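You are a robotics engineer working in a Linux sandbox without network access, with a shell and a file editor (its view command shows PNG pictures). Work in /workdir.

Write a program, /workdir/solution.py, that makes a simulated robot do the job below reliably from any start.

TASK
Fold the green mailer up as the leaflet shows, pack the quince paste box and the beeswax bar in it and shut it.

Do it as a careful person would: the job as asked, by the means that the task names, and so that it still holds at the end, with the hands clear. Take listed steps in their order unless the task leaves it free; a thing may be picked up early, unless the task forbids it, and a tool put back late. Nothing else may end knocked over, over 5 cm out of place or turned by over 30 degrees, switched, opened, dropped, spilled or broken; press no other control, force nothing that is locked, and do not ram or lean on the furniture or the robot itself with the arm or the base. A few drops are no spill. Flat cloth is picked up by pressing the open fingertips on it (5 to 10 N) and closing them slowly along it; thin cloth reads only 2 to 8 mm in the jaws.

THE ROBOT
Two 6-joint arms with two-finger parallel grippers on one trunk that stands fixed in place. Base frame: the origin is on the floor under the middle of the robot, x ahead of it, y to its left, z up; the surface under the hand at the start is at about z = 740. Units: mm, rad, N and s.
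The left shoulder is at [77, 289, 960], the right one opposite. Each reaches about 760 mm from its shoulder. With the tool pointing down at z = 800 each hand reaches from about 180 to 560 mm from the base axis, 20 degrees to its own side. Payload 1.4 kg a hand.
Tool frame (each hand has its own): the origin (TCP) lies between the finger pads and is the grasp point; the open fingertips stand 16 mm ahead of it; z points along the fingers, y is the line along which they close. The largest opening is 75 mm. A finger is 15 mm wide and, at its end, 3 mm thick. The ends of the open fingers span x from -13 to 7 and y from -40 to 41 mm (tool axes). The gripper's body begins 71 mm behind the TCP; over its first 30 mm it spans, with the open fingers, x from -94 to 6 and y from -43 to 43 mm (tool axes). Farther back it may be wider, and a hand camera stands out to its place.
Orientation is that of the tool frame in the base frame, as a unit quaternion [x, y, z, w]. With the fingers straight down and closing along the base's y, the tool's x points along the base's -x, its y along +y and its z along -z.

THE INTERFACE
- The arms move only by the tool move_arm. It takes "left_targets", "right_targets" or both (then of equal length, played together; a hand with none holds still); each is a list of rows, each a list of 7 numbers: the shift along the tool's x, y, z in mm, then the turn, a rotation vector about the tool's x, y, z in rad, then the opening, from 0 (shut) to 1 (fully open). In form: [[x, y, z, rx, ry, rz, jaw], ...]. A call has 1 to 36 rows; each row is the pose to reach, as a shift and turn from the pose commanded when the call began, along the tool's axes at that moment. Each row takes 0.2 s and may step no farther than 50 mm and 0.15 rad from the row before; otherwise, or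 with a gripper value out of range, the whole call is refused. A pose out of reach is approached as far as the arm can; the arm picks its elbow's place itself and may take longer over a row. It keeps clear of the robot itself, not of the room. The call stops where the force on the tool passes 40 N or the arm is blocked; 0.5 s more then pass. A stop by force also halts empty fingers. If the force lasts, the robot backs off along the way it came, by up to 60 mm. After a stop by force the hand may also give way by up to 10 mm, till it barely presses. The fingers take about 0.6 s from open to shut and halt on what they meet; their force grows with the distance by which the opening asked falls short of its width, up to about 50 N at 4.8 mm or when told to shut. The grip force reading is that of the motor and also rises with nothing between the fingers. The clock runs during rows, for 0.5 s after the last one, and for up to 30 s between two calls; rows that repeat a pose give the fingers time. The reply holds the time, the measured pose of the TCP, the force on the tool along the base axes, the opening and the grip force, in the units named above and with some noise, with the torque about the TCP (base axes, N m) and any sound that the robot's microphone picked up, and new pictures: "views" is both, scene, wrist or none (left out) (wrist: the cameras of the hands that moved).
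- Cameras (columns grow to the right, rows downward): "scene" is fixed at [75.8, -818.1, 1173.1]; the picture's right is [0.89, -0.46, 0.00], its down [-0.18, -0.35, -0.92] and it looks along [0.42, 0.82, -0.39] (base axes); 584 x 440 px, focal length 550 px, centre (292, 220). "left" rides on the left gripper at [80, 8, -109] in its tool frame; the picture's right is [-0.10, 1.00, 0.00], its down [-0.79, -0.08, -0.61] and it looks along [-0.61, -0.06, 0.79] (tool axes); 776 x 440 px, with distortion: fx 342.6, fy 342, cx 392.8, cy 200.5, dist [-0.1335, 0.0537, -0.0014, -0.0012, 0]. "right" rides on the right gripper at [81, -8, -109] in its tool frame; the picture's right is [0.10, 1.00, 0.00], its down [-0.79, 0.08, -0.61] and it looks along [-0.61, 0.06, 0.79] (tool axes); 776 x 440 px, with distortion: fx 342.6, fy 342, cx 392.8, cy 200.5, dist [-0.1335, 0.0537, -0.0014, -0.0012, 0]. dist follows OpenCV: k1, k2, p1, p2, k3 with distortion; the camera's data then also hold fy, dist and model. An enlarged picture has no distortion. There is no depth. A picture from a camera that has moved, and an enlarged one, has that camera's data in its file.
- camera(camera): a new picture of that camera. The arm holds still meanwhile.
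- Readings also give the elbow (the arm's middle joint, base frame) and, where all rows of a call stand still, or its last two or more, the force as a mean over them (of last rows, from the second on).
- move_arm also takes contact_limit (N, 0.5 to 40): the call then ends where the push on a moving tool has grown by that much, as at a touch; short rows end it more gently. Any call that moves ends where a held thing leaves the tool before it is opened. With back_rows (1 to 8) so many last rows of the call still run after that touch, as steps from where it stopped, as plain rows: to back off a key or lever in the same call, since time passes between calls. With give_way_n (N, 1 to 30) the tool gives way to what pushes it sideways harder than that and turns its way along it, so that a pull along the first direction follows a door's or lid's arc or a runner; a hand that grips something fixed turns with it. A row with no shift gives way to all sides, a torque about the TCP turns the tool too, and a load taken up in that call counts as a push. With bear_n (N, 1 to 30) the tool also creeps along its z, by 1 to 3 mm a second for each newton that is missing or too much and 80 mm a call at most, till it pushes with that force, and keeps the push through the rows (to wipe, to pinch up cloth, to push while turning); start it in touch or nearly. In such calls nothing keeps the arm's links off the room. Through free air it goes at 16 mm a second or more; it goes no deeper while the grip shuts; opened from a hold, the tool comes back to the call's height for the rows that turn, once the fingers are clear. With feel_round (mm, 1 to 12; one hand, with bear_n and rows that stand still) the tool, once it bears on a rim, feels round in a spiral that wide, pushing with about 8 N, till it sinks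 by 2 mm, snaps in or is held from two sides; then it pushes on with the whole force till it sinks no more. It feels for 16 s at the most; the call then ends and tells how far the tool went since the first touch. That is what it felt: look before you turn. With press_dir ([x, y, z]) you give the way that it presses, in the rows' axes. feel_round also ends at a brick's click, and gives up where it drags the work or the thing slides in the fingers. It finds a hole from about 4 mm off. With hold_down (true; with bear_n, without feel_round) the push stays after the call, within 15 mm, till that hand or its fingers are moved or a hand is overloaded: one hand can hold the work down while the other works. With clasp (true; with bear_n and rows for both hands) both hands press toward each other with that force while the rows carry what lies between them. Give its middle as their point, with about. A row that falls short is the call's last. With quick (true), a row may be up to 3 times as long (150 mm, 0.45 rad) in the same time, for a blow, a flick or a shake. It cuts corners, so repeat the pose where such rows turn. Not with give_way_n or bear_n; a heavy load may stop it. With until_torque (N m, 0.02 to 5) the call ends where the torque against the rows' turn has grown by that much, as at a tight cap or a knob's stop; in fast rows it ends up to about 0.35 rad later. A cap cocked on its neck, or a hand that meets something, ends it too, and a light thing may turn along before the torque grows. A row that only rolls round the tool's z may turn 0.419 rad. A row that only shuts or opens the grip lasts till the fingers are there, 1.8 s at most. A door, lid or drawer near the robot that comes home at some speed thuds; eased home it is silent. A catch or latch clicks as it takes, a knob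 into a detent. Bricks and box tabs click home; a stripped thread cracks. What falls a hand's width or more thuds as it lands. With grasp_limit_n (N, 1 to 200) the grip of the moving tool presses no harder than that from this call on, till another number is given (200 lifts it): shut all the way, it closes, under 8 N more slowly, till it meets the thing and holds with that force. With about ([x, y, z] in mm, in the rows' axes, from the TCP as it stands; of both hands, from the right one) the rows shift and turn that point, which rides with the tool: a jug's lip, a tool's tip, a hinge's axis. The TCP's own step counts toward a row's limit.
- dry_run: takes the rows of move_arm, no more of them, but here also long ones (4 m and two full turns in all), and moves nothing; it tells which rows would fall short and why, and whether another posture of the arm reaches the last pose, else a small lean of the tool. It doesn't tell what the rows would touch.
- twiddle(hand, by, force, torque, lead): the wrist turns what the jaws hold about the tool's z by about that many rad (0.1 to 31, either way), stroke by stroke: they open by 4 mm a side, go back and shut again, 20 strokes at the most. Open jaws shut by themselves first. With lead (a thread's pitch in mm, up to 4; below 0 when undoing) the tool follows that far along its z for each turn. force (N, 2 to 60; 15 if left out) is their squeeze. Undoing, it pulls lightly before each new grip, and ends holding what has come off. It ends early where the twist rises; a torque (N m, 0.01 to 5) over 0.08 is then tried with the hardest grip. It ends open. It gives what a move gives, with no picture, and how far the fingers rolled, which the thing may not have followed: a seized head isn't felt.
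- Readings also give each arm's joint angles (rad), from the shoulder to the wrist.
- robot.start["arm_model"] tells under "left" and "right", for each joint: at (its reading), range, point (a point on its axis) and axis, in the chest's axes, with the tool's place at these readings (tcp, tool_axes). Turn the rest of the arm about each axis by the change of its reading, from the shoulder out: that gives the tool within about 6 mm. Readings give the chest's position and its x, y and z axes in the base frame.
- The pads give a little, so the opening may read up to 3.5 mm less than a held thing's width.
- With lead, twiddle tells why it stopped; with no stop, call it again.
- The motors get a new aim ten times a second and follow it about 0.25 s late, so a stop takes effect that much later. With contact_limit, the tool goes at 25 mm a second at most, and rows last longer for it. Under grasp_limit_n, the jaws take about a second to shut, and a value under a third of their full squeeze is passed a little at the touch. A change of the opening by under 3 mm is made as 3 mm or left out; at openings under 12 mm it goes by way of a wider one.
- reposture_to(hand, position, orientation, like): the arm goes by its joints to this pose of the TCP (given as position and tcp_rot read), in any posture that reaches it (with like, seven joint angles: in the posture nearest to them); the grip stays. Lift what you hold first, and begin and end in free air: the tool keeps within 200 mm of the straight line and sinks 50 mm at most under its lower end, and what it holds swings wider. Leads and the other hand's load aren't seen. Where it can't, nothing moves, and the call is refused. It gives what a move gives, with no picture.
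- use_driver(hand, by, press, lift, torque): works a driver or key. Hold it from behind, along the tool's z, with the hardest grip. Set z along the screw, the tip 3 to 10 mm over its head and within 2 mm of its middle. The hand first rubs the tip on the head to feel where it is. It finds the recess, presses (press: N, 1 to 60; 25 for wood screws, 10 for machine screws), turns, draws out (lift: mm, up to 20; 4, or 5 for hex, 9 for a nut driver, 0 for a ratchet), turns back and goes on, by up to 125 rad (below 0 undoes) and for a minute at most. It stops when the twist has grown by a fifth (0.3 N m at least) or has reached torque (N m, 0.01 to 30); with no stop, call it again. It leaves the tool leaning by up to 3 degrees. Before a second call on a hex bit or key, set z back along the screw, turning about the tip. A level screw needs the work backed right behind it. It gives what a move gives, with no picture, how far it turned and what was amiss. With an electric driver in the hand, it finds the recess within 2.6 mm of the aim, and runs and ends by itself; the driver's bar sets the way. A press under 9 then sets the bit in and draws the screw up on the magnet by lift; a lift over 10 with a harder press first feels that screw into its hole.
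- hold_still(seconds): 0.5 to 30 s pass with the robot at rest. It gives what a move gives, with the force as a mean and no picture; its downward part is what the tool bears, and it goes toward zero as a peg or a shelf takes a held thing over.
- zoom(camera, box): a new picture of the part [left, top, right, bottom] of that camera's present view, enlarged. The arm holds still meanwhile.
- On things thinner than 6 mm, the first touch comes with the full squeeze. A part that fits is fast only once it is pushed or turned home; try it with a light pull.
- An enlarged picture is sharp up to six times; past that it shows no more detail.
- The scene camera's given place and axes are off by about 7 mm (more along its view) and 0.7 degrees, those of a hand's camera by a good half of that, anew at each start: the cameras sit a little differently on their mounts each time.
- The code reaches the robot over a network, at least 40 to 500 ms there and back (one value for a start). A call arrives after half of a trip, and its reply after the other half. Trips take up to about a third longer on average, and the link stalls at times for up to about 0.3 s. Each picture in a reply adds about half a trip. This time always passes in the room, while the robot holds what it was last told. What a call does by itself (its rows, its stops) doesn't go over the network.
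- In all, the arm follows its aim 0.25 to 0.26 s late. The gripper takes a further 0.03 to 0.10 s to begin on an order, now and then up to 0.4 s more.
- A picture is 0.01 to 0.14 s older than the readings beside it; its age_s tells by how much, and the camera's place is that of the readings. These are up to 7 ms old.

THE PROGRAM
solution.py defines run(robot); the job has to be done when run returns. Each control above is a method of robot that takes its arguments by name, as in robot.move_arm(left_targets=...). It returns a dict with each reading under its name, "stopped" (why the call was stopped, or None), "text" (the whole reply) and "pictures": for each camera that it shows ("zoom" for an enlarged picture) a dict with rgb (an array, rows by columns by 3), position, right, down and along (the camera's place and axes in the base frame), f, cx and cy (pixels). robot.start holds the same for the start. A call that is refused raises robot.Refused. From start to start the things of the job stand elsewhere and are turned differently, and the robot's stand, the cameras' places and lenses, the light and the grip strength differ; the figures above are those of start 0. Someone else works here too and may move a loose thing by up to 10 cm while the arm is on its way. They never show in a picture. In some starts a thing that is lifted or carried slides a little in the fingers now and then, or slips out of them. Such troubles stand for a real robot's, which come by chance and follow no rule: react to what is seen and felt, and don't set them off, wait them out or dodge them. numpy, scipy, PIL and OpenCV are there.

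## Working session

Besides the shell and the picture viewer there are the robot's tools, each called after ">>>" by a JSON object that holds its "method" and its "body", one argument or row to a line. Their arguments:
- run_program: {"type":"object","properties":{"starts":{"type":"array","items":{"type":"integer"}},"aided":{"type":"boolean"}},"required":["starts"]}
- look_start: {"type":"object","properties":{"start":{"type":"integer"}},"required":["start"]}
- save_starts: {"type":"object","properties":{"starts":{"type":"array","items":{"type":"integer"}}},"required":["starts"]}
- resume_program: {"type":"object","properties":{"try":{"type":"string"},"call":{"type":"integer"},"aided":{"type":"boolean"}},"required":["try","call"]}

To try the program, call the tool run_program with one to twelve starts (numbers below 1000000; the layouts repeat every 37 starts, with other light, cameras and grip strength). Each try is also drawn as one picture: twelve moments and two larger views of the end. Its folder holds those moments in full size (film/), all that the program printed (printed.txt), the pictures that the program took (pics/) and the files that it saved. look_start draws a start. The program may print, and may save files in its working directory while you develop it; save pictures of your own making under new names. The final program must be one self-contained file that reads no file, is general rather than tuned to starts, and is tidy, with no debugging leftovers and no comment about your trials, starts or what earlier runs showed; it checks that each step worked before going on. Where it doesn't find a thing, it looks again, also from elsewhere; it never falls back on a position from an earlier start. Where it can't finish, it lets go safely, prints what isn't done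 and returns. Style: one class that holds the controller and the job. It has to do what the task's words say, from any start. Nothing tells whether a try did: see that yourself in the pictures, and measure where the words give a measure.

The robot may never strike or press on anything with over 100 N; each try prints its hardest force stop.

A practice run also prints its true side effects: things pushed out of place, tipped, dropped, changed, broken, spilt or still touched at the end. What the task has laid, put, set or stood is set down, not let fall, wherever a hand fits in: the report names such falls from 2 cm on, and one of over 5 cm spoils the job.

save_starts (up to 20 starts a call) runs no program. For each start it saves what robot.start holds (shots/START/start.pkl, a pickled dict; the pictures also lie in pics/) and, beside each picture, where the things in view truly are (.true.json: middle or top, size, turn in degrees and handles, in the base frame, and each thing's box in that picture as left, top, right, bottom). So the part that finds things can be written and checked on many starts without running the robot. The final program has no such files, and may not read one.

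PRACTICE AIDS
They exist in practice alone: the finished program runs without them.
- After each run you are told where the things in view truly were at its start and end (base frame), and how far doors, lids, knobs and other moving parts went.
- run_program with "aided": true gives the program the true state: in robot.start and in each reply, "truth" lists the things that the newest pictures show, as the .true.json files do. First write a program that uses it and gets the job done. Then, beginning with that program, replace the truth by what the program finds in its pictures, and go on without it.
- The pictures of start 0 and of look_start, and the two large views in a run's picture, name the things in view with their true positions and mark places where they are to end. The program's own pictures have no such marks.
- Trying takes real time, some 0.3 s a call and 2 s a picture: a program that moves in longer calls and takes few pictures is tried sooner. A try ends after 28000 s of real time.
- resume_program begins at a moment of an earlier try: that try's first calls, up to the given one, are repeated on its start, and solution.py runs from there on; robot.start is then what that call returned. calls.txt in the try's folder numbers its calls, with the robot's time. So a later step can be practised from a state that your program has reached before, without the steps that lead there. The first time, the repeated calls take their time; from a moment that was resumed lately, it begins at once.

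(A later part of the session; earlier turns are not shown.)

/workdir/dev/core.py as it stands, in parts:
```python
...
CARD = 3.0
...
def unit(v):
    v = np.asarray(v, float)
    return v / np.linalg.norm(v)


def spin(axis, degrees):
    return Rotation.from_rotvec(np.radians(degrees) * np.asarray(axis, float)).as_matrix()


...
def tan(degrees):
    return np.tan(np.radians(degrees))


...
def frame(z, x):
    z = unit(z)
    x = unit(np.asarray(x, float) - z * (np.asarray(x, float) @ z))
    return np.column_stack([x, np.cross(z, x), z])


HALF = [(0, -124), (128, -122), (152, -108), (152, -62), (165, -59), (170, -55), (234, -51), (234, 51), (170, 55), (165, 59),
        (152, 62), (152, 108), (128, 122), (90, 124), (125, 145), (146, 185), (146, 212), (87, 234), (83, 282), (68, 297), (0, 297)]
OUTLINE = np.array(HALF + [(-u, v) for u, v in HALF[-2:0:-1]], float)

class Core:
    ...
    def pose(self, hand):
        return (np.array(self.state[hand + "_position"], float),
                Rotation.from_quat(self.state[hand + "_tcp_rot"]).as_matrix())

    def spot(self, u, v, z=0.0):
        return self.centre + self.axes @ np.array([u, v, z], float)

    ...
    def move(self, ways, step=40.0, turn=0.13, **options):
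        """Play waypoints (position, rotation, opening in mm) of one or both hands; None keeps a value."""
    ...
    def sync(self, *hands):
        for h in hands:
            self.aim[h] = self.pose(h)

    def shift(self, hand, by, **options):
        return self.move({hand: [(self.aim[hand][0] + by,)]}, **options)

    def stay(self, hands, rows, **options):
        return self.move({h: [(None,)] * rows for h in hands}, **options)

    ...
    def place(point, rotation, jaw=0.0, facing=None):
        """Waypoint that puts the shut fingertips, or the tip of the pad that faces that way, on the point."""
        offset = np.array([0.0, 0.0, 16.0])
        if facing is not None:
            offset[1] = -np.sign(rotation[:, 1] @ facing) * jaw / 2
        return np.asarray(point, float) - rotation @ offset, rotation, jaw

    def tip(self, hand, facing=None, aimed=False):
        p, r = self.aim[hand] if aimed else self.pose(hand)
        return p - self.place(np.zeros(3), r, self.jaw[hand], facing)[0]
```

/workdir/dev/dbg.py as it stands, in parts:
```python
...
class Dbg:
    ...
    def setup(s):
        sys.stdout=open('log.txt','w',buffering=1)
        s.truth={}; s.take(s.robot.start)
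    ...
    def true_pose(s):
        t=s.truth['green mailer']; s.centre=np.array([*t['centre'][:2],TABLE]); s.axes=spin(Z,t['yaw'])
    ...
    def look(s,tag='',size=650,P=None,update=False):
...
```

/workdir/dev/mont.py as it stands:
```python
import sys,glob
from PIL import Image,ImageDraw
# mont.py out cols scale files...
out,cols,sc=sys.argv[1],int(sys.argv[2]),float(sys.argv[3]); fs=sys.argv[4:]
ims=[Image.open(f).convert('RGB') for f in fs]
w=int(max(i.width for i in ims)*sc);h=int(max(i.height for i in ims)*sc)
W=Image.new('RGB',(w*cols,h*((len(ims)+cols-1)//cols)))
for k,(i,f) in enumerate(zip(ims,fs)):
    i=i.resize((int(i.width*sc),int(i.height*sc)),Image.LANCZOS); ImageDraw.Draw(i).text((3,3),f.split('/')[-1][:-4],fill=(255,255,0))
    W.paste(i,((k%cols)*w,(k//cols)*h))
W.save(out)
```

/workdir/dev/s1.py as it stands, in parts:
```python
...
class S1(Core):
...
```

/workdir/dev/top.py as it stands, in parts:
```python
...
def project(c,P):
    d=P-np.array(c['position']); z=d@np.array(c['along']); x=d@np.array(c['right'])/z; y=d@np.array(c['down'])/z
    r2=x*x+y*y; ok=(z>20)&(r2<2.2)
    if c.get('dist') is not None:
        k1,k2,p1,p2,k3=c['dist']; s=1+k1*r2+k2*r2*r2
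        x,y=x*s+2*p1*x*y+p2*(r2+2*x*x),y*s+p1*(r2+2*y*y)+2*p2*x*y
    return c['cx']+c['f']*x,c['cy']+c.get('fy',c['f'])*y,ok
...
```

>>> {"method": "run_program", "body": {
  "starts": [0,1,38,75],
  "aided": true
}}

```text
start 0: the program ran to its end; ended at 10 s after 11 calls; force stops 0; side effects: none; picture: runs/022_start0/film.png
truly, at the start (base frame, mm): green mailer middle [433.0, -103.0, 741.0], turned -14.0 degrees; quince paste box middle [486.0, 309.0, 749.0], turned 53.0 degrees; green mailer inside top [434.0, -99.0, 743.0], turned -14.0 degrees; beeswax bar middle [346.0, -350.0, 749.0], turned -18.0 degrees; green mailer left lid wing middle [371.0, 101.0, 741.0], turned to 0.0 degrees (shut 90.0, open 0.0); green mailer left back ear middle [338.0, 14.0, 741.0], turned to 0.0 degrees (shut 90.0, open 0.0); green mailer left front ear middle [293.0, -161.0, 741.0], turned to -0.0 degrees (shut 90.0, open 0.0); green mailer left outer wall middle [306.0, -71.0, 741.0], turned to -0.0 degrees (shut 90.0, open 0.0); green mailer lid middle [478.0, 73.0, 741.0], turned to -0.0 degrees (shut 90.0, open 0.0); green mailer left wall top middle [272.0, -62.0, 741.0], turned to 0.0 degrees (shut 90.0, open 0.0); green mailer left inner wall middle [237.0, -53.0, 741.0], turned to 0.0 degrees (shut 90.0, open 0.0); green mailer back wall middle [456.0, -14.0, 741.0], turned to -0.0 degrees (shut 90.0, open 0.0); green mailer front wall middle [411.0, -192.0, 741.0], turned to 0.0 degrees (shut 90.0, open 0.0); green mailer tuck flap middle [499.0, 156.0, 741.0], turned to -0.0 degrees (shut 90.0, open 0.0); green mailer right lid wing middle [586.0, 45.0, 741.0], turned to 0.0 degrees (shut 90.0, open 0.0); green mailer right front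 ear middle [528.0, -221.0, 741.0], turned to -0.0 degrees (shut 90.0, open 0.0)
truly, at the end (base frame, mm): green mailer middle [428.0, -25.0, 742.0], turned -6.0 degrees; quince paste box middle [486.0, 316.0, 749.0], turned 50.0 degrees; green mailer inside top [428.0, -21.0, 743.0], turned -6.0 degrees; beeswax bar middle [346.0, -350.0, 749.0], turned -18.0 degrees; green mailer left lid wing middle [337.0, 168.0, 742.0], turned to 0.3 degrees (shut 90.0, open 0.0); green mailer front wall middle [418.0, -116.0, 742.0], turned to 0.0 degrees (shut 90.0, open 0.0); green mailer lid middle [447.0, 155.0, 741.0], turned to 0.0 degrees (shut 90.0, open 0.0); green mailer left front ear middle [298.0, -102.0, 742.0], turned to 0.1 degrees (shut 90.0, open 0.0); green mailer tuck flap middle [457.0, 241.0, 742.0], turned to 0.4 degrees (shut 90.0, open 0.0); green mailer left back ear middle [317.0, 77.0, 742.0], turned to 0.3 degrees (shut 90.0, open 0.0); green mailer left outer wall middle [298.0, -11.0, 742.0], turned to 0.1 degrees (shut 90.0, open 0.0); green mailer back wall middle [438.0, 66.0, 742.0], turned to -0.0 degrees (shut 90.0, open 0.0); green mailer left wall top middle [262.0, -7.0, 742.0], turned to 0.0 degrees (shut 90.0, open 0.0); green mailer left inner wall middle [227.0, -4.0, 742.0], turned to 0.0 degrees (shut 90.0, open 0.0); green mailer right front ear middle [539.0, -128.0, 742.0], turned to 0.0 degrees (shut 90.0, open 0.0); green mailer right lid wing middle [558.0, 144.0, 742.0], turned to 0.3 degrees (shut 90.0, open 0.0)
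truly, parts that move: green mailer left lid wing turns from 90 (shut) to 0 (open) degrees: 0 at the start, 0 to 0.3 on the way, 0.3 at the end; green mailer left back ear turns from 90 (shut) to 0 (open) degrees: 0 at the start, 0 to 0.3 on the way, 0.3 at the end; green mailer left front ear turns from 90 (shut) to 0 (open) degrees: -0 at the start, -0 to 0.1 on the way, 0.1 at the end; green mailer left outer wall turns from 90 (shut) to 0 (open) degrees: -0 at the start, -0 to 0.1 on the way, 0.1 at the end; green mailer lid turns from 90 (shut) to 0 (open) degrees: -0 at the start, -0 to -0 on the way, 0 at the end; green mailer left wall top turns from 90 (shut) to 0 (open) degrees: 0 at the start, 0 to 0 on the way, 0 at the end; green mailer left inner wall turns from 90 (shut) to 0 (open) degrees: 0 at the start, 0 to 0 on the way, 0 at the end; green mailer back wall turns from 90 (shut) to 0 (open) degrees: -0 at the start, -0 to -0 on the way, -0 at the end

start 1: the program ran to its end; ended at 13 s after 11 calls; force stops 0; side effects: none; picture: runs/022_start1/film.png
truly, at the start (base frame, mm): green mailer middle [279.0, 91.0, 741.0], turned -77.0 degrees; quince paste box middle [381.0, 347.0, 749.0], turned -132.0 degrees; green mailer inside top [283.0, 92.0, 743.0], turned -77.0 degrees; beeswax bar middle [475.0, -203.0, 749.0], turned 108.0 degrees; green mailer left back ear middle [340.0, 230.0, 741.0], turned to 0.0 degrees (shut 90.0, open 0.0); green mailer left wall top middle [242.0, 254.0, 741.0], turned to 0.0 degrees (shut 90.0, open 0.0); green mailer left outer wall middle [250.0, 219.0, 741.0], turned to -0.0 degrees (shut 90.0, open 0.0); green mailer left inner wall middle [235.0, 289.0, 741.0], turned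 to 0.0 degrees (shut 90.0, open 0.0); green mailer left lid wing middle [432.0, 240.0, 741.0], turned to 0.0 degrees (shut 90.0, open 0.0); green mailer left front ear middle [164.0, 190.0, 741.0], turned to -0.0 degrees (shut 90.0, open 0.0); green mailer back wall middle [368.0, 112.0, 741.0], turned to -0.0 degrees (shut 90.0, open 0.0); green mailer lid middle [456.0, 131.0, 741.0], turned to -0.0 degrees (shut 90.0, open 0.0); green mailer front wall middle [190.0, 71.0, 741.0], turned to 0.0 degrees (shut 90.0, open 0.0); green mailer tuck flap middle [540.0, 150.0, 741.0], turned to -0.0 degrees (shut 90.0, open 0.0); green mailer right back ear middle [394.0, -7.0, 741.0], turned to 0.0 degrees (shut 90.0, open 0.0); green mailer right outer wall middle [308.0, -36.0, 741.0], turned to -0.0 degrees (shut 90.0, open 0.0)
truly, at the end (base frame, mm): green mailer middle [293.0, 16.0, 741.0], turned -32.0 degrees; quince paste box middle [378.0, 350.0, 749.0], turned -140.0 degrees; green mailer inside top [295.0, 20.0, 743.0], turned -32.0 degrees; beeswax bar middle [475.0, -203.0, 749.0], turned 108.0 degrees; green mailer left lid wing middle [295.0, 230.0, 742.0], turned to -0.0 degrees (shut 90.0, open 0.0); green mailer right back ear middle [443.0, 29.0, 741.0], turned to -0.0 degrees (shut 90.0, open 0.0); green mailer right outer wall middle [404.0, -53.0, 742.0], turned to 0.0 degrees (shut 90.0, open 0.0); green mailer left back ear middle [237.0, 157.0, 742.0], turned to 0.3 degrees (shut 90.0, open 0.0); green mailer right wall top middle [434.0, -72.0, 742.0], turned to 0.0 degrees (shut 90.0, open 0.0); green mailer lid middle [389.0, 170.0, 742.0], turned to 0.0 degrees (shut 90.0, open 0.0); green mailer back wall middle [341.0, 94.0, 742.0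], turned to 0.0 degrees (shut 90.0, open 0.0); green mailer right inner wall middle [464.0, -91.0, 742.0], turned to 0.0 degrees (shut 90.0, open 0.0); green mailer right lid wing middle [483.0, 112.0, 742.0], turned to 0.2 degrees (shut 90.0, open 0.0); green mailer tuck flap middle [434.0, 244.0, 742.0], turned to 0.2 degrees (shut 90.0, open 0.0); green mailer right front ear middle [348.0, -124.0, 742.0], turned to 0.0 degrees (shut 90.0, open 0.0); green mailer left outer wall middle [181.0, 86.0, 742.0], turned to 0.0 degrees (shut 90.0, open 0.0)
truly, parts that move: green mailer left back ear turns from 90 (shut) to 0 (open) degrees: 0 at the start, 0 to 0.3 on the way, 0.3 at the end; green mailer left wall top turns from 90 (shut) to 0 (open) degrees: 0 at the start, 0 to 0 on the way, 0 at the end; green mailer left outer wall turns from 90 (shut) to 0 (open) degrees: -0 at the start, -0 to -0 on the way, 0 at the end; green mailer left inner wall turns from 90 (shut) to 0 (open) degrees: 0 at the start, 0 to 0 on the way, 0 at the end; green mailer left lid wing turns from 90 (shut) to 0 (open) degrees: 0 at the start, 0 to 0 on the way, -0 at the end; green mailer left front ear turns from 90 (shut) to 0 (open) degrees: -0 at the start, -0 to -0 on the way, -0 at the end; green mailer back wall turns from 90 (shut) to 0 (open) degrees: -0 at the start, -0 to -0 on the way, 0 at the end; green mailer lid turns from 90 (shut) to 0 (open) degrees: -0 at the start, -0 to -0 on the way, 0 at the end

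start 38: the program ran to its end; ended at 12 s after 8 calls; force stops 0; side effects: farm box left front ear is still touched; picture: runs/022_start38/film.png
truly, at the start (base frame, mm): green mailer middle [279.0, 91.0, 741.0], turned -77.0 degrees; quince paste box middle [381.0, 347.0, 749.0], turned -132.0 degrees; green mailer inside top [283.0, 92.0, 743.0], turned -77.0 degrees; beeswax bar middle [475.0, -203.0, 749.0], turned 108.0 degrees; green mailer left back ear middle [340.0, 230.0, 741.0], turned to 0.0 degrees (shut 90.0, open 0.0); green mailer left outer wall middle [250.0, 219.0, 741.0], turned to -0.0 degrees (shut 90.0, open 0.0); green mailer left wall top middle [242.0, 254.0, 741.0], turned to 0.0 degrees (shut 90.0, open 0.0); green mailer left inner wall middle [235.0, 289.0, 741.0], turned to 0.0 degrees (shut 90.0, open 0.0); green mailer left lid wing middle [432.0, 240.0, 741.0], turned to 0.0 degrees (shut 90.0, open 0.0); green mailer back wall middle [368.0, 112.0, 741.0], turned to -0.0 degrees (shut 90.0, open 0.0); green mailer left front ear middle [164.0, 190.0, 741.0], turned to -0.0 degrees (shut 90.0, open 0.0); green mailer lid middle [456.0, 131.0, 741.0], turned to -0.0 degrees (shut 90.0, open 0.0); green mailer front wall middle [190.0, 71.0, 741.0], turned to 0.0 degrees (shut 90.0, open 0.0); green mailer right inner wall middle [323.0, -106.0, 741.0], turned to 0.0 degrees (shut 90.0, open 0.0); green mailer tuck flap middle [540.0, 150.0, 741.0], turned to -0.0 degrees (shut 90.0, open 0.0); green mailer right back ear middle [394.0, -7.0, 741.0], turned to 0.0 degrees (shut 90.0, open 0.0)
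truly, at the end (base frame, mm): green mailer middle [263.0, 20.0, 742.0], turned -38.0 degrees; quince paste box middle [376.0, 352.0, 749.0], turned -142.0 degrees; green mailer inside top [266.0, 23.0, 743.0], turned -38.0 degrees; beeswax bar middle [475.0, -203.0, 749.0], turned 108.0 degrees; green mailer left lid wing middle [288.0, 232.0, 741.0], turned to 0.0 degrees (shut 90.0, open 0.0); green mailer right back ear middle [414.0, 17.0, 742.0], turned to -0.0 degrees (shut 90.0, open 0.0); green mailer left back ear middle [223.0, 166.0, 742.0], turned to 0.2 degrees (shut 90.0, open 0.0); green mailer right outer wall middle [366.0, -60.0, 742.0], turned to 0.0 degrees (shut 90.0, open 0.0); green mailer right lid wing middle [463.0, 95.0, 742.0], turned to 0.1 degrees (shut 90.0, open 0.0); green mailer right wall top middle [394.0, -83.0, 742.0], turned to 0.0 degrees (shut 90.0, open 0.0); green mailer lid middle [375.0, 163.0, 741.0], turned to 0.0 degrees (shut 90.0, open 0.0); green mailer right inner wall middle [422.0, -104.0, 742.0], turned to 0.0 degrees (shut 90.0, open 0.0); green mailer back wall middle [320.0, 92.0, 742.0], turned to -0.0 degrees (shut 90.0, open 0.0); green mailer tuck flap middle [428.0, 231.0, 742.0], turned to 0.3 degrees (shut 90.0, open 0.0); green mailer left outer wall middle [160.0, 101.0, 742.0], turned to 0.0 degrees (shut 90.0, open 0.0); green mailer right front ear middle [303.0, -125.0, 742.0], turned to 0.0 degrees (shut 90.0, open 0.0)
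truly, parts that move: green mailer left back ear turns from 90 (shut) to 0 (open) degrees: 0 at the start, 0 to 0.2 on the way, 0.2 at the end; green mailer left outer wall turns from 90 (shut) to 0 (open) degrees: -0 at the start, -0 to -0 on the way, 0 at the end; green mailer left wall top turns from 90 (shut) to 0 (open) degrees: 0 at the start, 0 to 0 on the way, 0 at the end; green mailer left inner wall turns from 90 (shut) to 0 (open) degrees: 0 at the start, 0 to 0 on the way, 0 at the end; green mailer left lid wing turns from 90 (shut) to 0 (open) degrees: 0 at the start, 0 to 0 on the way, 0 at the end; green mailer back wall turns from 90 (shut) to 0 (open) degrees: -0 at the start, -0 to -0 on the way, -0 at the end; green mailer left front ear turns from 90 (shut) to 0 (open) degrees: -0 at the start, -0 to -0 on the way, -0 at the end; green mailer lid turns from 90 (shut) to 0 (open) degrees: -0 at the start, -0 to -0 on the way, 0 at the end

start 75: the program ran to its end; ended at 15 s after 8 calls; force stops 1, the hardest at 40 N; side effects: farm box is still touched; farm box left dust is still touched; picture: runs/022_start75/film.png
truly, at the start (base frame, mm): green mailer middle [279.0, 91.0, 741.0], turned -77.0 degrees; quince paste box middle [381.0, 347.0, 749.0], turned -132.0 degrees; green mailer inside top [283.0, 92.0, 743.0], turned -77.0 degrees; beeswax bar middle [475.0, -203.0, 749.0], turned 108.0 degrees; green mailer left back ear middle [340.0, 230.0, 741.0], turned to 0.0 degrees (shut 90.0, open 0.0); green mailer left outer wall middle [250.0, 219.0, 741.0], turned to -0.0 degrees (shut 90.0, open 0.0); green mailer left wall top middle [242.0, 254.0, 741.0], turned to 0.0 degrees (shut 90.0, open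 0.0); green mailer left lid wing middle [432.0, 240.0, 741.0], turned to 0.0 degrees (shut 90.0, open 0.0); green mailer back wall middle [368.0, 112.0, 741.0], turned to -0.0 degrees (shut 90.0, open 0.0); green mailer left inner wall middle [235.0, 289.0, 741.0], turned to 0.0 degrees (shut 90.0, open 0.0); green mailer lid middle [456.0, 131.0, 741.0], turned to -0.0 degrees (shut 90.0, open 0.0); green mailer left front ear middle [164.0, 190.0, 741.0], turned to -0.0 degrees (shut 90.0, open 0.0); green mailer front wall middle [190.0, 71.0, 741.0], turned to 0.0 degrees (shut 90.0, open 0.0); green mailer tuck flap middle [540.0, 150.0, 741.0], turned to -0.0 degrees (shut 90.0, open 0.0); green mailer right back ear middle [394.0, -7.0, 741.0], turned to 0.0 degrees (shut 90.0, open 0.0); green mailer right lid wing middle [481.0, 23.0, 741.0], turned to 0.0 degrees (shut 90.0, open 0.0)
truly, at the end (base frame, mm): green mailer middle [325.0, 7.0, 742.0], turned -23.0 degrees; quince paste box middle [379.0, 349.0, 749.0], turned -137.0 degrees; green mailer inside top [326.0, 11.0, 743.0], turned -23.0 degrees; beeswax bar middle [475.0, -203.0, 749.0], turned 108.0 degrees; green mailer left lid wing middle [293.0, 218.0, 741.0], turned to 0.1 degrees (shut 90.0, open 0.0); green mailer right outer wall middle [445.0, -44.0, 742.0], turned to 0.0 degrees (shut 90.0, open 0.0); green mailer right back ear middle [471.0, 43.0, 742.0], turned to 0.2 degrees (shut 90.0, open 0.0); green mailer left back ear middle [248.0, 138.0, 742.0], turned to 0.4 degrees (shut 90.0, open 0.0); green mailer lid middle [395.0, 174.0, 741.0], turned to 0.1 degrees (shut 90.0, open 0.0); green mailer right wall top middle [478.0, -58.0, 742.0], turned to 0.0 degrees (shut 90.0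, open 0.0); green mailer back wall middle [360.0, 92.0, 741.0], turned to -0.1 degrees (shut 90.0, open 0.0); green mailer right inner wall middle [511.0, -72.0, 742.0], turned to 0.0 degrees (shut 90.0, open 0.0); green mailer tuck flap middle [429.0, 254.0, 742.0], turned to 0.5 degrees (shut 90.0, open 0.0); green mailer right front ear middle [401.0, -123.0, 742.0], turned to 0.1 degrees (shut 90.0, open 0.0); green mailer right lid wing middle [498.0, 131.0, 742.0], turned to 0.3 degrees (shut 90.0, open 0.0); green mailer front wall middle [289.0, -77.0, 742.0], turned to 0.1 degrees (shut 90.0, open 0.0)
truly, parts that move: green mailer left back ear turns from 90 (shut) to 0 (open) degrees: 0 at the start, 0 to 0.4 on the way, 0.4 at the end; green mailer left outer wall turns from 90 (shut) to 0 (open) degrees: -0 at the start, -0 to -0 on the way, 0 at the end; green mailer left wall top turns from 90 (shut) to 0 (open) degrees: 0 at the start, 0 to 0 on the way, 0 at the end; green mailer left lid wing turns from 90 (shut) to 0 (open) degrees: 0 at the start, 0 to 0.1 on the way, 0.1 at the end; green mailer back wall turns from 90 (shut) to 0 (open) degrees: -0 at the start, -0.1 to -0 on the way, -0.1 at the end; green mailer left inner wall turns from 90 (shut) to 0 (open) degrees: 0 at the start, 0 to 0 on the way, 0 at the end; green mailer lid turns from 90 (shut) to 0 (open) degrees: -0 at the start, -0 to 0.1 on the way, 0.1 at the end; green mailer left front ear turns from 90 (shut) to 0 (open) degrees: -0 at the start, -0 to -0 on the way, -0 at the end
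```

```bash
cd /workdir && for s in 0 1 38 75; do echo == $s; cut -c1-330 runs/022_start$s/log.txt; done; ls runs/022_start1/pics
```

```text
== 0
# o t None box [433.0, -103.0, 741.0] -14.0 0 {}
# o t None box [433.0, -103.0, 741.0] -14.0 0 {}
# o t None box [433.0, -103.0, 741.0] -14.0 0 {}
pick {'left': array([-45., 170.,   3.]), 'right': array([ -45., -100.,    3.])} -26.0 261.9798460945191
  pressed left tip [-43.  172.3   2.1] lag [-2.  -2.3  4.9] F [-1.  -0.1  8.9] open 0.0
  pressed right tip [ -48.1 -100.3    4.5] lag [3.1 0.3 2.5] F [-0.1 -0.1  8.2] open 0.0
  dragged left tip [-97.2 244.2   1.5] lag [-25.1   6.6   5.5] F [ 4.2 -2.   6.4] open 0.0
  dragged right tip [-59.5 -28.3   5.1] lag [ 2.5 17.2  1.9] F [-1.8 -3.8  6.4] open 0.0
# dragged t None box [430.0, -39.0, 742.0] -9.0 0 {}
miss {'left': array([-20.3,  14.3,   0. ]), 'right': array([ 3.5, 16.5, -0. ])}
  more left tip [-113.1  254.     1. ] lag [-32.4   5.8   6. ] F [ 3.6 -2.4  6.8] open 0.0
  more right tip [-61.3 -12.4   5.1] lag [ 3.8 18.1  1.9] F [-1.3 -5.4  6.5] open 0.0
# end t None box [428.0, -25.0, 742.0] -6.0 0 {}
== 1
# o t None box [279.0, 91.0, 741.0] -77.0 0 {}
# o t None box [279.0, 91.0, 741.0] -77.0 0 {}
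# o t None box [279.0, 91.0, 741.0] -77.0 0 {}
pick {'left': array([-75., 215.,   3.]), 'right': array([60.,  5.,  3.])} -16.657648174040222 178.77968015821838
  pressed left tip [-74.8 216.4   5.5] lag [-0.2 -1.4  1.5] F [-1.1 -3.8  8.4] open 0.0
  pressed right tip [58.   3.4 12.8] lag [ 2.   1.6 -5.8] F [-0.1  6.1  8. ] open 0.0
  dragged left tip [-113.5   75.3    8. ] lag [ -4.8 -36.7  -1. ] F [-3.   5.6 10.5] open 0.0
  dragged right tip [115.3 113.    2.1] lag [1.3 9.9 4.9] F [ 2.  -5.8  6.7] open 0.0
# dragged t None box [288.0, 29.0, 742.0] -39.0 0 {}
miss {'left': array([-35.4,  -3.5,  -0. ]), 'right': array([7.9, 2.5, 0. ])}
  more left tip [-105.1   43.7   10.1] lag [-17.9 -40.4  -3.1] F [ 2.2 20.4  9.8] open 0.0
  more right tip [115.6 120.5   1.9] lag [ 0.4 10.6  5.1] F [-0.  -6.3  6.8] open 0.0
# end t None box [293.0, 16.0, 741.0] -32.0 0 {}
== 38
pick {'left': array([-75., 215.,   3.]), 'right': array([60.,  5.,  3.])} -16.657648174040222 178.77968015821838
  pressed left tip [-75.  217.2   6.2] lag [ 0.  -2.2  0.8] F [0.8 2.1 5.9] open 0.0
  pressed right tip [56.7 -0.  12.3] lag [ 3.3  5.  -5.3] F [1.  0.4 5.6] open 0.0
  dragged left tip [-117.2   62.5    7.5] lag [ -1.2 -23.9  -0.5] F [-0.9  5.   5.9] open 0.0
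  dragged right tip [116.5 118.    2.5] lag [0.1 4.9 4.5] F [ 1.4 -6.1  2.4] open 0.0
# dragged t None box [263.0, 31.0, 741.0] -43.0 0 {}
miss {'left': array([-21.4,  -3.7,  -0. ]), 'right': array([-0.9,  3.1,  0. ])}
  more left tip [-113.3   41.9    8. ] lag [ -6.2 -25.   -1. ] F [-0.5  8.6  2.8] open 0.0
  more right tip [114.7 119.6   2.3] lag [-1.3  3.2  4.7] F [ 2.5 -5.3  4.7] open 0.0
# end t None box [263.0, 20.0, 742.0] -38.0 0 {}
== 75
pick {'left': array([-75., 215.,   3.]), 'right': array([60.,  5.,  3.])} -16.657648174040222 178.77968015821838
  pressed left tip [-73.8 217.3   4.6] lag [-1.2 -2.3  2.4] F [ 0.2 -2.9 14.3] open 0.0
  pressed right tip [56.6 -0.7 10.4] lag [ 3.4  5.7 -3.4] F [ 1.   4.7 12.2] open 0.0
  dragged left tip [-112.6   98.     7.4] lag [ -5.8 -59.3  -0.4] F [-4.3  7.9 16.1] open 0.0
  dragged right tip [117.2 105.6   1.6] lag [-0.6 17.3  5.4] F [ 2.  -6.3 11. ] open 0.0
# dragged t None box [318.0, 26.0, 741.0] -36.0 0 {}
miss {'left': array([-56.6,  -8.4,  -0. ]), 'right': array([10.4,  6.4,  0. ])}
  more left tip [-91.8  46.7  12.6] lag [-31.1 -65.1  -5.6] F [ 2.5 29.4 14.5] open 0.0
  more right tip [118.6 115.6   1.3] lag [-5.9 18.9  5.7] F [ 2.4 -8.4 13.2] open 0.0
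  !! 14.2 ['stopped in row 3 (left hand): the force on the tool passed its limit at 40 N (the readings are from after the stop); the commanded pose is now the measured one']
# end t None box [325.0, 7.0, 742.0] -23.0 0 {}
000_left.json
000_left.png
000_right.json
000_right.png
000_scene.json
000_scene.png
001_zoom.json
001_zoom.png
002_zoom.json
002_zoom.png
003_zoom.json
003_zoom.png
009_zoom.json
009_zoom.png
013_zoom.json
013_zoom.png
```

```bash
cd /workdir && python3 dev/mont.py pics/m.png 3 1 runs/022_start1/pics/00[123]_zoom.png runs/022_start1/pics/009_zoom.png runs/022_start38/pics/*zoom.png
```

```text
(no output)
```

View /workdir/pics/m.png

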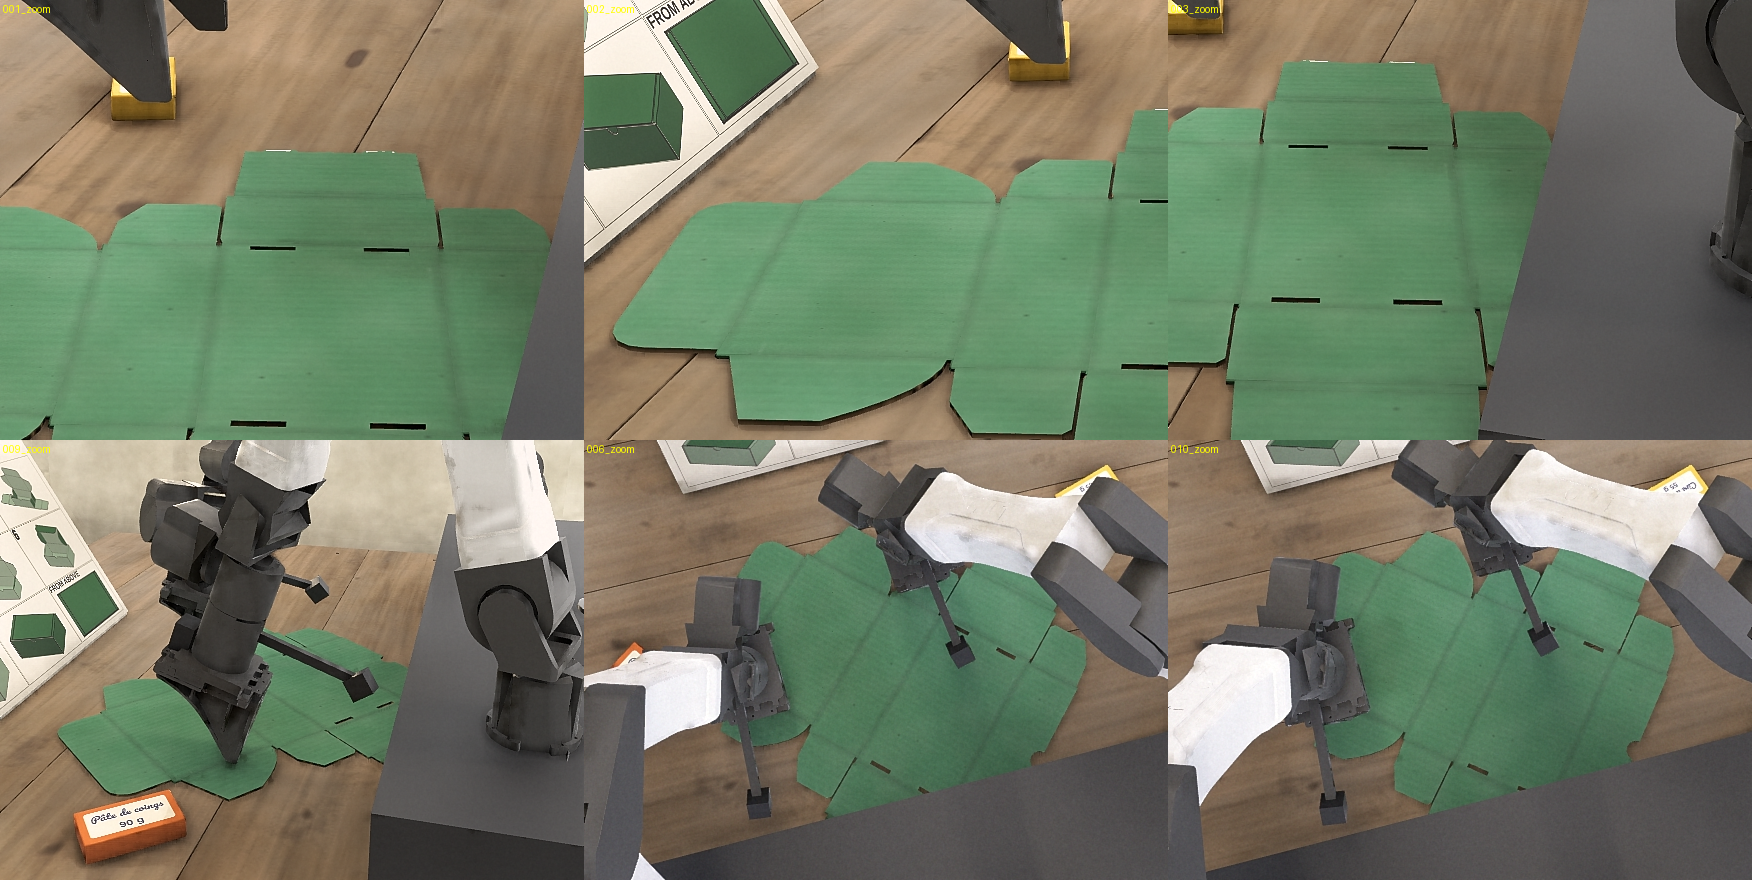

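```bash
cd /workdir/dev && cat > rect.py <<'EOF'
import numpy as np,pickle,cv2,json,top
from core import *
from PIL import Image
k=2.6
V,U=np.meshgrid(np.arange(315,-130,-1/k),np.arange(-255,255,1/k),indexing='ij')
P=np.stack([U,V,0*U],-1)@spin(Z,-77).T+[279,91,743]
out=np.zeros((*U.shape,3),'u1')
for n in (1,2,3):
    c=json.load(open(f'/workdir/runs/022_start1/pics/00{n}_zoom.json')); rgb=np.array(Image.open(f'/workdir/runs/022_start1/pics/00{n}_zoom.png').convert('RGB'))
    u,v,ok=top.project(c,P); im=cv2.remap(rgb,u.astype('f'),v.astype('f'),cv2.INTER_CUBIC); m=(u>1)&(v>1)&(u<582)&(v<438); out[m]=im[m]
cv2.imwrite('/workdir/pics/m.png',out[...,::-1]); print(out.shape)
EOF
python3 rect.py
```

```text
(1157, 1327, 3)
```

View /workdir/pics/m.png

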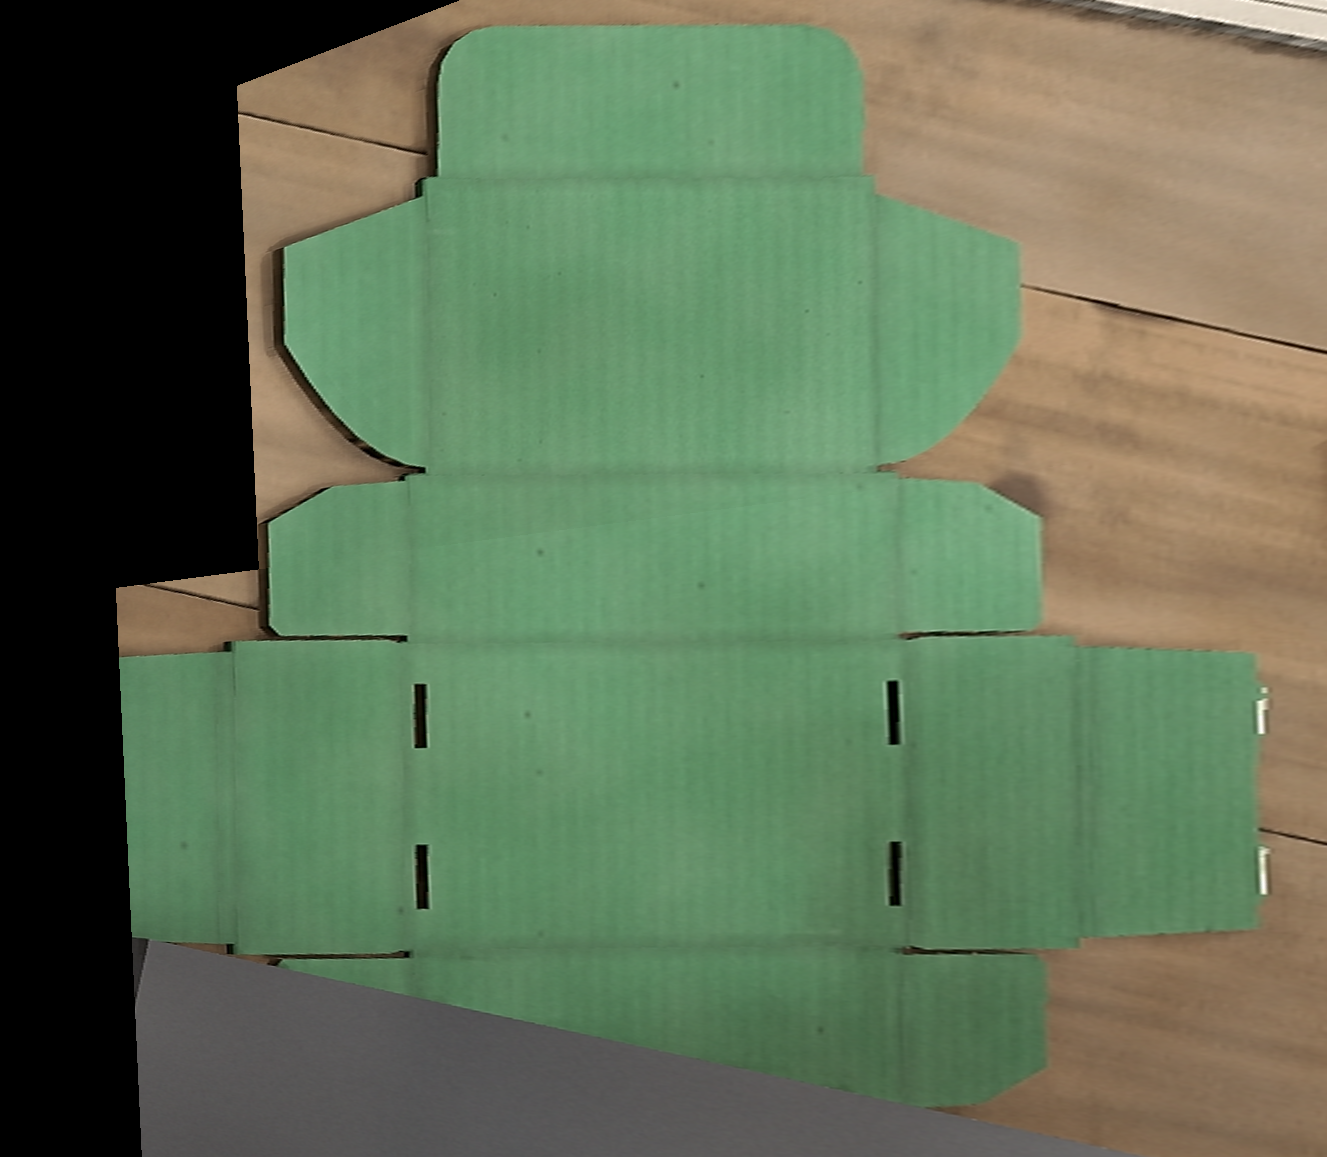

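```bash
cd /workdir/dev && python3 - <<'EOF'
import re
s=open('core.py').read()
a=s.index('HALF = ['); b=s.index('OUTLINE =')
s=s[:a]+'''HALF = [(0, -124), (95, -124), (125, -119.5), (149.5, -106), (149.5, -60), (164, -60), (164, -56), (232, -53.5), (232, 53.5), (164, 56),
        (164, 60), (149.5, 60), (149.5, 106), (125, 119.5), (87, 125), (109, 134), (128.5, 150.5), (142, 174.5), (142, 212.5),
        (87, 231.5), (87, 238.5), (82.5, 238.5), (82.5, 279), (77, 291.5), (64.5, 297), (0, 297)]
'''+s[b:]
open('core.py','w').write(s)
EOF
cat > /workdir/solution.py <<'EOF'
import sys
sys.path.insert(0,'/workdir/dev')
from dbg import *
from s1 import *
class J(Dbg,S1): pass
def run(robot):
    j=J(robot); j.setup(); j.true_pose()
    h='right'
    j.move({'left':[(np.array([330,330,960.]),)]})
    for name,tool,jaw in (('closed0',frame(-Z,-X),0),('open0',frame(-Z,-X),75),('open20',frame(-Z+X*tan(20),-X),75),('closed30',frame(-Z+X*tan(30),-X),0),('side20',frame(-Z+Y*tan(20),-X),0)):
        P=j.spot(0,55,CARD)
        j.move({h:[j.place(P+Z*40,tool,jaw)]}); j.sync(h); j.move({h:[j.place(P+Z*4,tool,jaw)]})
        down=dict(bear_n=8,press=-Z); j.stay([h],6,**down)
        for d in (-Y*70,Y*70,-X*60,X*60):
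            p=j.tip(h); c=j.spot(0,55)
            j.shift(h,d,step=12,**down); 
            sys.stdout,o=open('/dev/null','w'),sys.stdout; j.look(update=True,size=300); sys.stdout=o
            print(name,d,'tip',(j.tip(h)-p)@unit(d),'box',(j.spot(0,55)-c)@unit(d),'lag',j.aim[h][0]-j.pose(h)[0],j.state[h+'_contact_force'])
        j.move({h:[(np.r_[j.pose(h)[0][:2],j.aim[h][0][2]],),(np.r_[j.pose(h)[0][:2],j.aim[h][0][2]+40],)]}); j.sync(h)
EOF
```

```text
(no output)
```

>>> {"method": "run_program", "body": {
  "starts": [0,37],
  "aided": true
}}

```text
start 0: the program ran to its end; ended at 65 s after 61 calls; force stops 0; side effects: none; picture: runs/023_start0/film.png
truly, at the start (base frame, mm): green mailer middle [433.0, -103.0, 741.0], turned -14.0 degrees; quince paste box middle [486.0, 309.0, 749.0], turned 53.0 degrees; green mailer inside top [434.0, -99.0, 743.0], turned -14.0 degrees; beeswax bar middle [346.0, -350.0, 749.0], turned -18.0 degrees; green mailer left lid wing middle [371.0, 101.0, 741.0], turned to 0.0 degrees (shut 90.0, open 0.0); green mailer left back ear middle [338.0, 14.0, 741.0], turned to 0.0 degrees (shut 90.0, open 0.0); green mailer left front ear middle [293.0, -161.0, 741.0], turned to -0.0 degrees (shut 90.0, open 0.0); green mailer left outer wall middle [306.0, -71.0, 741.0], turned to -0.0 degrees (shut 90.0, open 0.0); green mailer lid middle [478.0, 73.0, 741.0], turned to -0.0 degrees (shut 90.0, open 0.0); green mailer left wall top middle [272.0, -62.0, 741.0], turned to 0.0 degrees (shut 90.0, open 0.0); green mailer left inner wall middle [237.0, -53.0, 741.0], turned to 0.0 degrees (shut 90.0, open 0.0); green mailer back wall middle [456.0, -14.0, 741.0], turned to -0.0 degrees (shut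 90.0, open 0.0); green mailer front wall middle [411.0, -192.0, 741.0], turned to 0.0 degrees (shut 90.0, open 0.0); green mailer tuck flap middle [499.0, 156.0, 741.0], turned to -0.0 degrees (shut 90.0, open 0.0); green mailer right lid wing middle [586.0, 45.0, 741.0], turned to 0.0 degrees (shut 90.0, open 0.0); green mailer right front ear middle [528.0, -221.0, 741.0], turned to -0.0 degrees (shut 90.0, open 0.0)
truly, at the end (base frame, mm): green mailer middle [355.0, -63.0, 741.0], turned -13.0 degrees; quince paste box middle [486.0, 309.0, 749.0], turned 53.0 degrees; green mailer inside top [356.0, -59.0, 743.0], turned -13.0 degrees; beeswax bar middle [346.0, -350.0, 749.0], turned -18.0 degrees; green mailer back wall middle [375.0, 26.0, 742.0], turned to 0.0 degrees (shut 90.0, open 0.0); green mailer front wall middle [335.0, -152.0, 742.0], turned to 0.1 degrees (shut 90.0, open 0.0); green mailer right outer wall middle [483.0, -92.0, 742.0], turned to 0.1 degrees (shut 90.0, open 0.0); green mailer right back ear middle [493.0, -2.0, 742.0], turned to 0.3 degrees (shut 90.0, open 0.0); green mailer left outer wall middle [228.0, -35.0, 742.0], turned to 0.0 degrees (shut 90.0, open 0.0); green mailer left back ear middle [257.0, 51.0, 742.0], turned to 0.1 degrees (shut 90.0, open 0.0); green mailer lid middle [395.0, 114.0, 742.0], turned to -0.0 degrees (shut 90.0, open 0.0); green mailer right wall top middle [518.0, -100.0, 742.0], turned to 0.0 degrees (shut 90.0, open 0.0); green mailer right front ear middle [454.0, -178.0, 742.0], turned to 0.2 degrees (shut 90.0, open 0.0); green mailer left front ear middle [217.0, -125.0, 742.0], turned to 0.0 degrees (shut 90.0, open 0.0); green mailer left wall top middle [193.0, -27.0, 742.0], turned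 to 0.0 degrees (shut 90.0, open 0.0); green mailer right lid wing middle [504.0, 90.0, 742.0], turned to 0.3 degrees (shut 90.0, open 0.0)
truly, parts that move: green mailer left lid wing turns from 90 (shut) to 0 (open) degrees: 0 at the start, 0 to 0.3 on the way, 0.3 at the end; green mailer left back ear turns from 90 (shut) to 0 (open) degrees: 0 at the start, 0 to 0.1 on the way, 0.1 at the end; green mailer left front ear turns from 90 (shut) to 0 (open) degrees: -0 at the start, -0 to -0 on the way, 0 at the end; green mailer left outer wall turns from 90 (shut) to 0 (open) degrees: -0 at the start, -0 to 0.1 on the way, 0 at the end; green mailer lid turns from 90 (shut) to 0 (open) degrees: -0 at the start, -0.1 to 0.1 on the way, -0 at the end; green mailer left wall top turns from 90 (shut) to 0 (open) degrees: 0 at the start, 0 to 0 on the way, 0 at the end; green mailer left inner wall turns from 90 (shut) to 0 (open) degrees: 0 at the start, 0 to 0 on the way, -0 at the end; green mailer back wall turns from 90 (shut) to 0 (open) degrees: -0 at the start, -0 to -0 on the way, 0 at the end

start 37: the program ran to its end; ended at 63 s after 61 calls; force stops 1, the hardest at 40 N; side effects: none; picture: runs/023_start37/film.png
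truly, at the start (base frame, mm): green mailer middle [433.0, -103.0, 741.0], turned -14.0 degrees; quince paste box middle [486.0, 309.0, 749.0], turned 53.0 degrees; green mailer inside top [434.0, -99.0, 743.0], turned -14.0 degrees; beeswax bar middle [346.0, -350.0, 749.0], turned -18.0 degrees; green mailer left lid wing middle [371.0, 101.0, 741.0], turned to 0.0 degrees (shut 90.0, open 0.0); green mailer left back ear middle [338.0, 14.0, 741.0], turned to 0.0 degrees (shut 90.0, open 0.0); green mailer lid middle [478.0, 73.0, 741.0], turned to -0.0 degrees (shut 90.0, open 0.0); green mailer left wall top middle [272.0, -62.0, 741.0], turned to 0.0 degrees (shut 90.0, open 0.0); green mailer left outer wall middle [306.0, -71.0, 741.0], turned to -0.0 degrees (shut 90.0, open 0.0); green mailer left inner wall middle [237.0, -53.0, 741.0], turned to 0.0 degrees (shut 90.0, open 0.0); green mailer back wall middle [456.0, -14.0, 741.0], turned to -0.0 degrees (shut 90.0, open 0.0); green mailer tuck flap middle [499.0, 156.0, 741.0], turned to -0.0 degrees (shut 90.0, open 0.0); green mailer left front ear middle [293.0, -161.0, 741.0], turned to -0.0 degrees (shut 90.0, open 0.0); green mailer front wall middle [411.0, -192.0, 741.0], turned to 0.0 degrees (shut 90.0, open 0.0); green mailer right lid wing middle [586.0, 45.0, 741.0], turned to 0.0 degrees (shut 90.0, open 0.0); green mailer right front ear middle [528.0, -221.0, 741.0], turned to -0.0 degrees (shut 90.0, open 0.0)
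truly, at the end (base frame, mm): green mailer middle [347.0, -66.0, 742.0], turned -14.0 degrees; quince paste box middle [486.0, 309.0, 749.0], turned 53.0 degrees; green mailer inside top [348.0, -62.0, 743.0], turned -14.0 degrees; beeswax bar middle [346.0, -350.0, 749.0], turned -18.0 degrees; green mailer back wall middle [370.0, 23.0, 741.0], turned to -0.0 degrees (shut 90.0, open 0.0); green mailer front wall middle [325.0, -154.0, 742.0], turned to 0.2 degrees (shut 90.0, open 0.0); green mailer right outer wall middle [474.0, -98.0, 742.0], turned to 0.1 degrees (shut 90.0, open 0.0); green mailer right back ear middle [487.0, -8.0, 742.0], turned to 0.4 degrees (shut 90.0, open 0.0); green mailer left back ear middle [252.0, 52.0, 742.0], turned to 0.3 degrees (shut 90.0, open 0.0); green mailer left outer wall middle [220.0, -33.0, 742.0], turned to 0.0 degrees (shut 90.0, open 0.0); green mailer lid middle [392.0, 110.0, 741.0], turned to 0.0 degrees (shut 90.0, open 0.0); green mailer right wall top middle [509.0, -107.0, 742.0], turned to 0.0 degrees (shut 90.0, open 0.0); green mailer right front ear middle [442.0, -183.0, 742.0], turned to 0.2 degrees (shut 90.0, open 0.0); green mailer left wall top middle [186.0, -24.0, 742.0], turned to 0.0 degrees (shut 90.0, open 0.0); green mailer left front ear middle [207.0, -123.0, 742.0], turned to 0.0 degrees (shut 90.0, open 0.0); green mailer right lid wing middle [500.0, 83.0, 742.0], turned to 0.3 degrees (shut 90.0, open 0.0)
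truly, parts that move: green mailer left lid wing turns from 90 (shut) to 0 (open) degrees: 0 at the start, 0 to 0.3 on the way, 0.3 at the end; green mailer left back ear turns from 90 (shut) to 0 (open) degrees: 0 at the start, 0 to 0.3 on the way, 0.3 at the end; green mailer lid turns from 90 (shut) to 0 (open) degrees: -0 at the start, -0.1 to -0 on the way, 0 at the end; green mailer left wall top turns from 90 (shut) to 0 (open) degrees: 0 at the start, 0 to 0 on the way, 0 at the end; green mailer left outer wall turns from 90 (shut) to 0 (open) degrees: -0 at the start, -0 to 0.2 on the way, 0 at the end; green mailer left inner wall turns from 90 (shut) to 0 (open) degrees: 0 at the start, 0 to 0 on the way, 0 at the end; green mailer back wall turns from 90 (shut) to 0 (open) degrees: -0 at the start, -0 to -0 on the way, -0 at the end; green mailer tuck flap turns from 90 (shut) to 0 (open) degrees: -0 at the start, -0 to -0 on the way, -0 at the end
```

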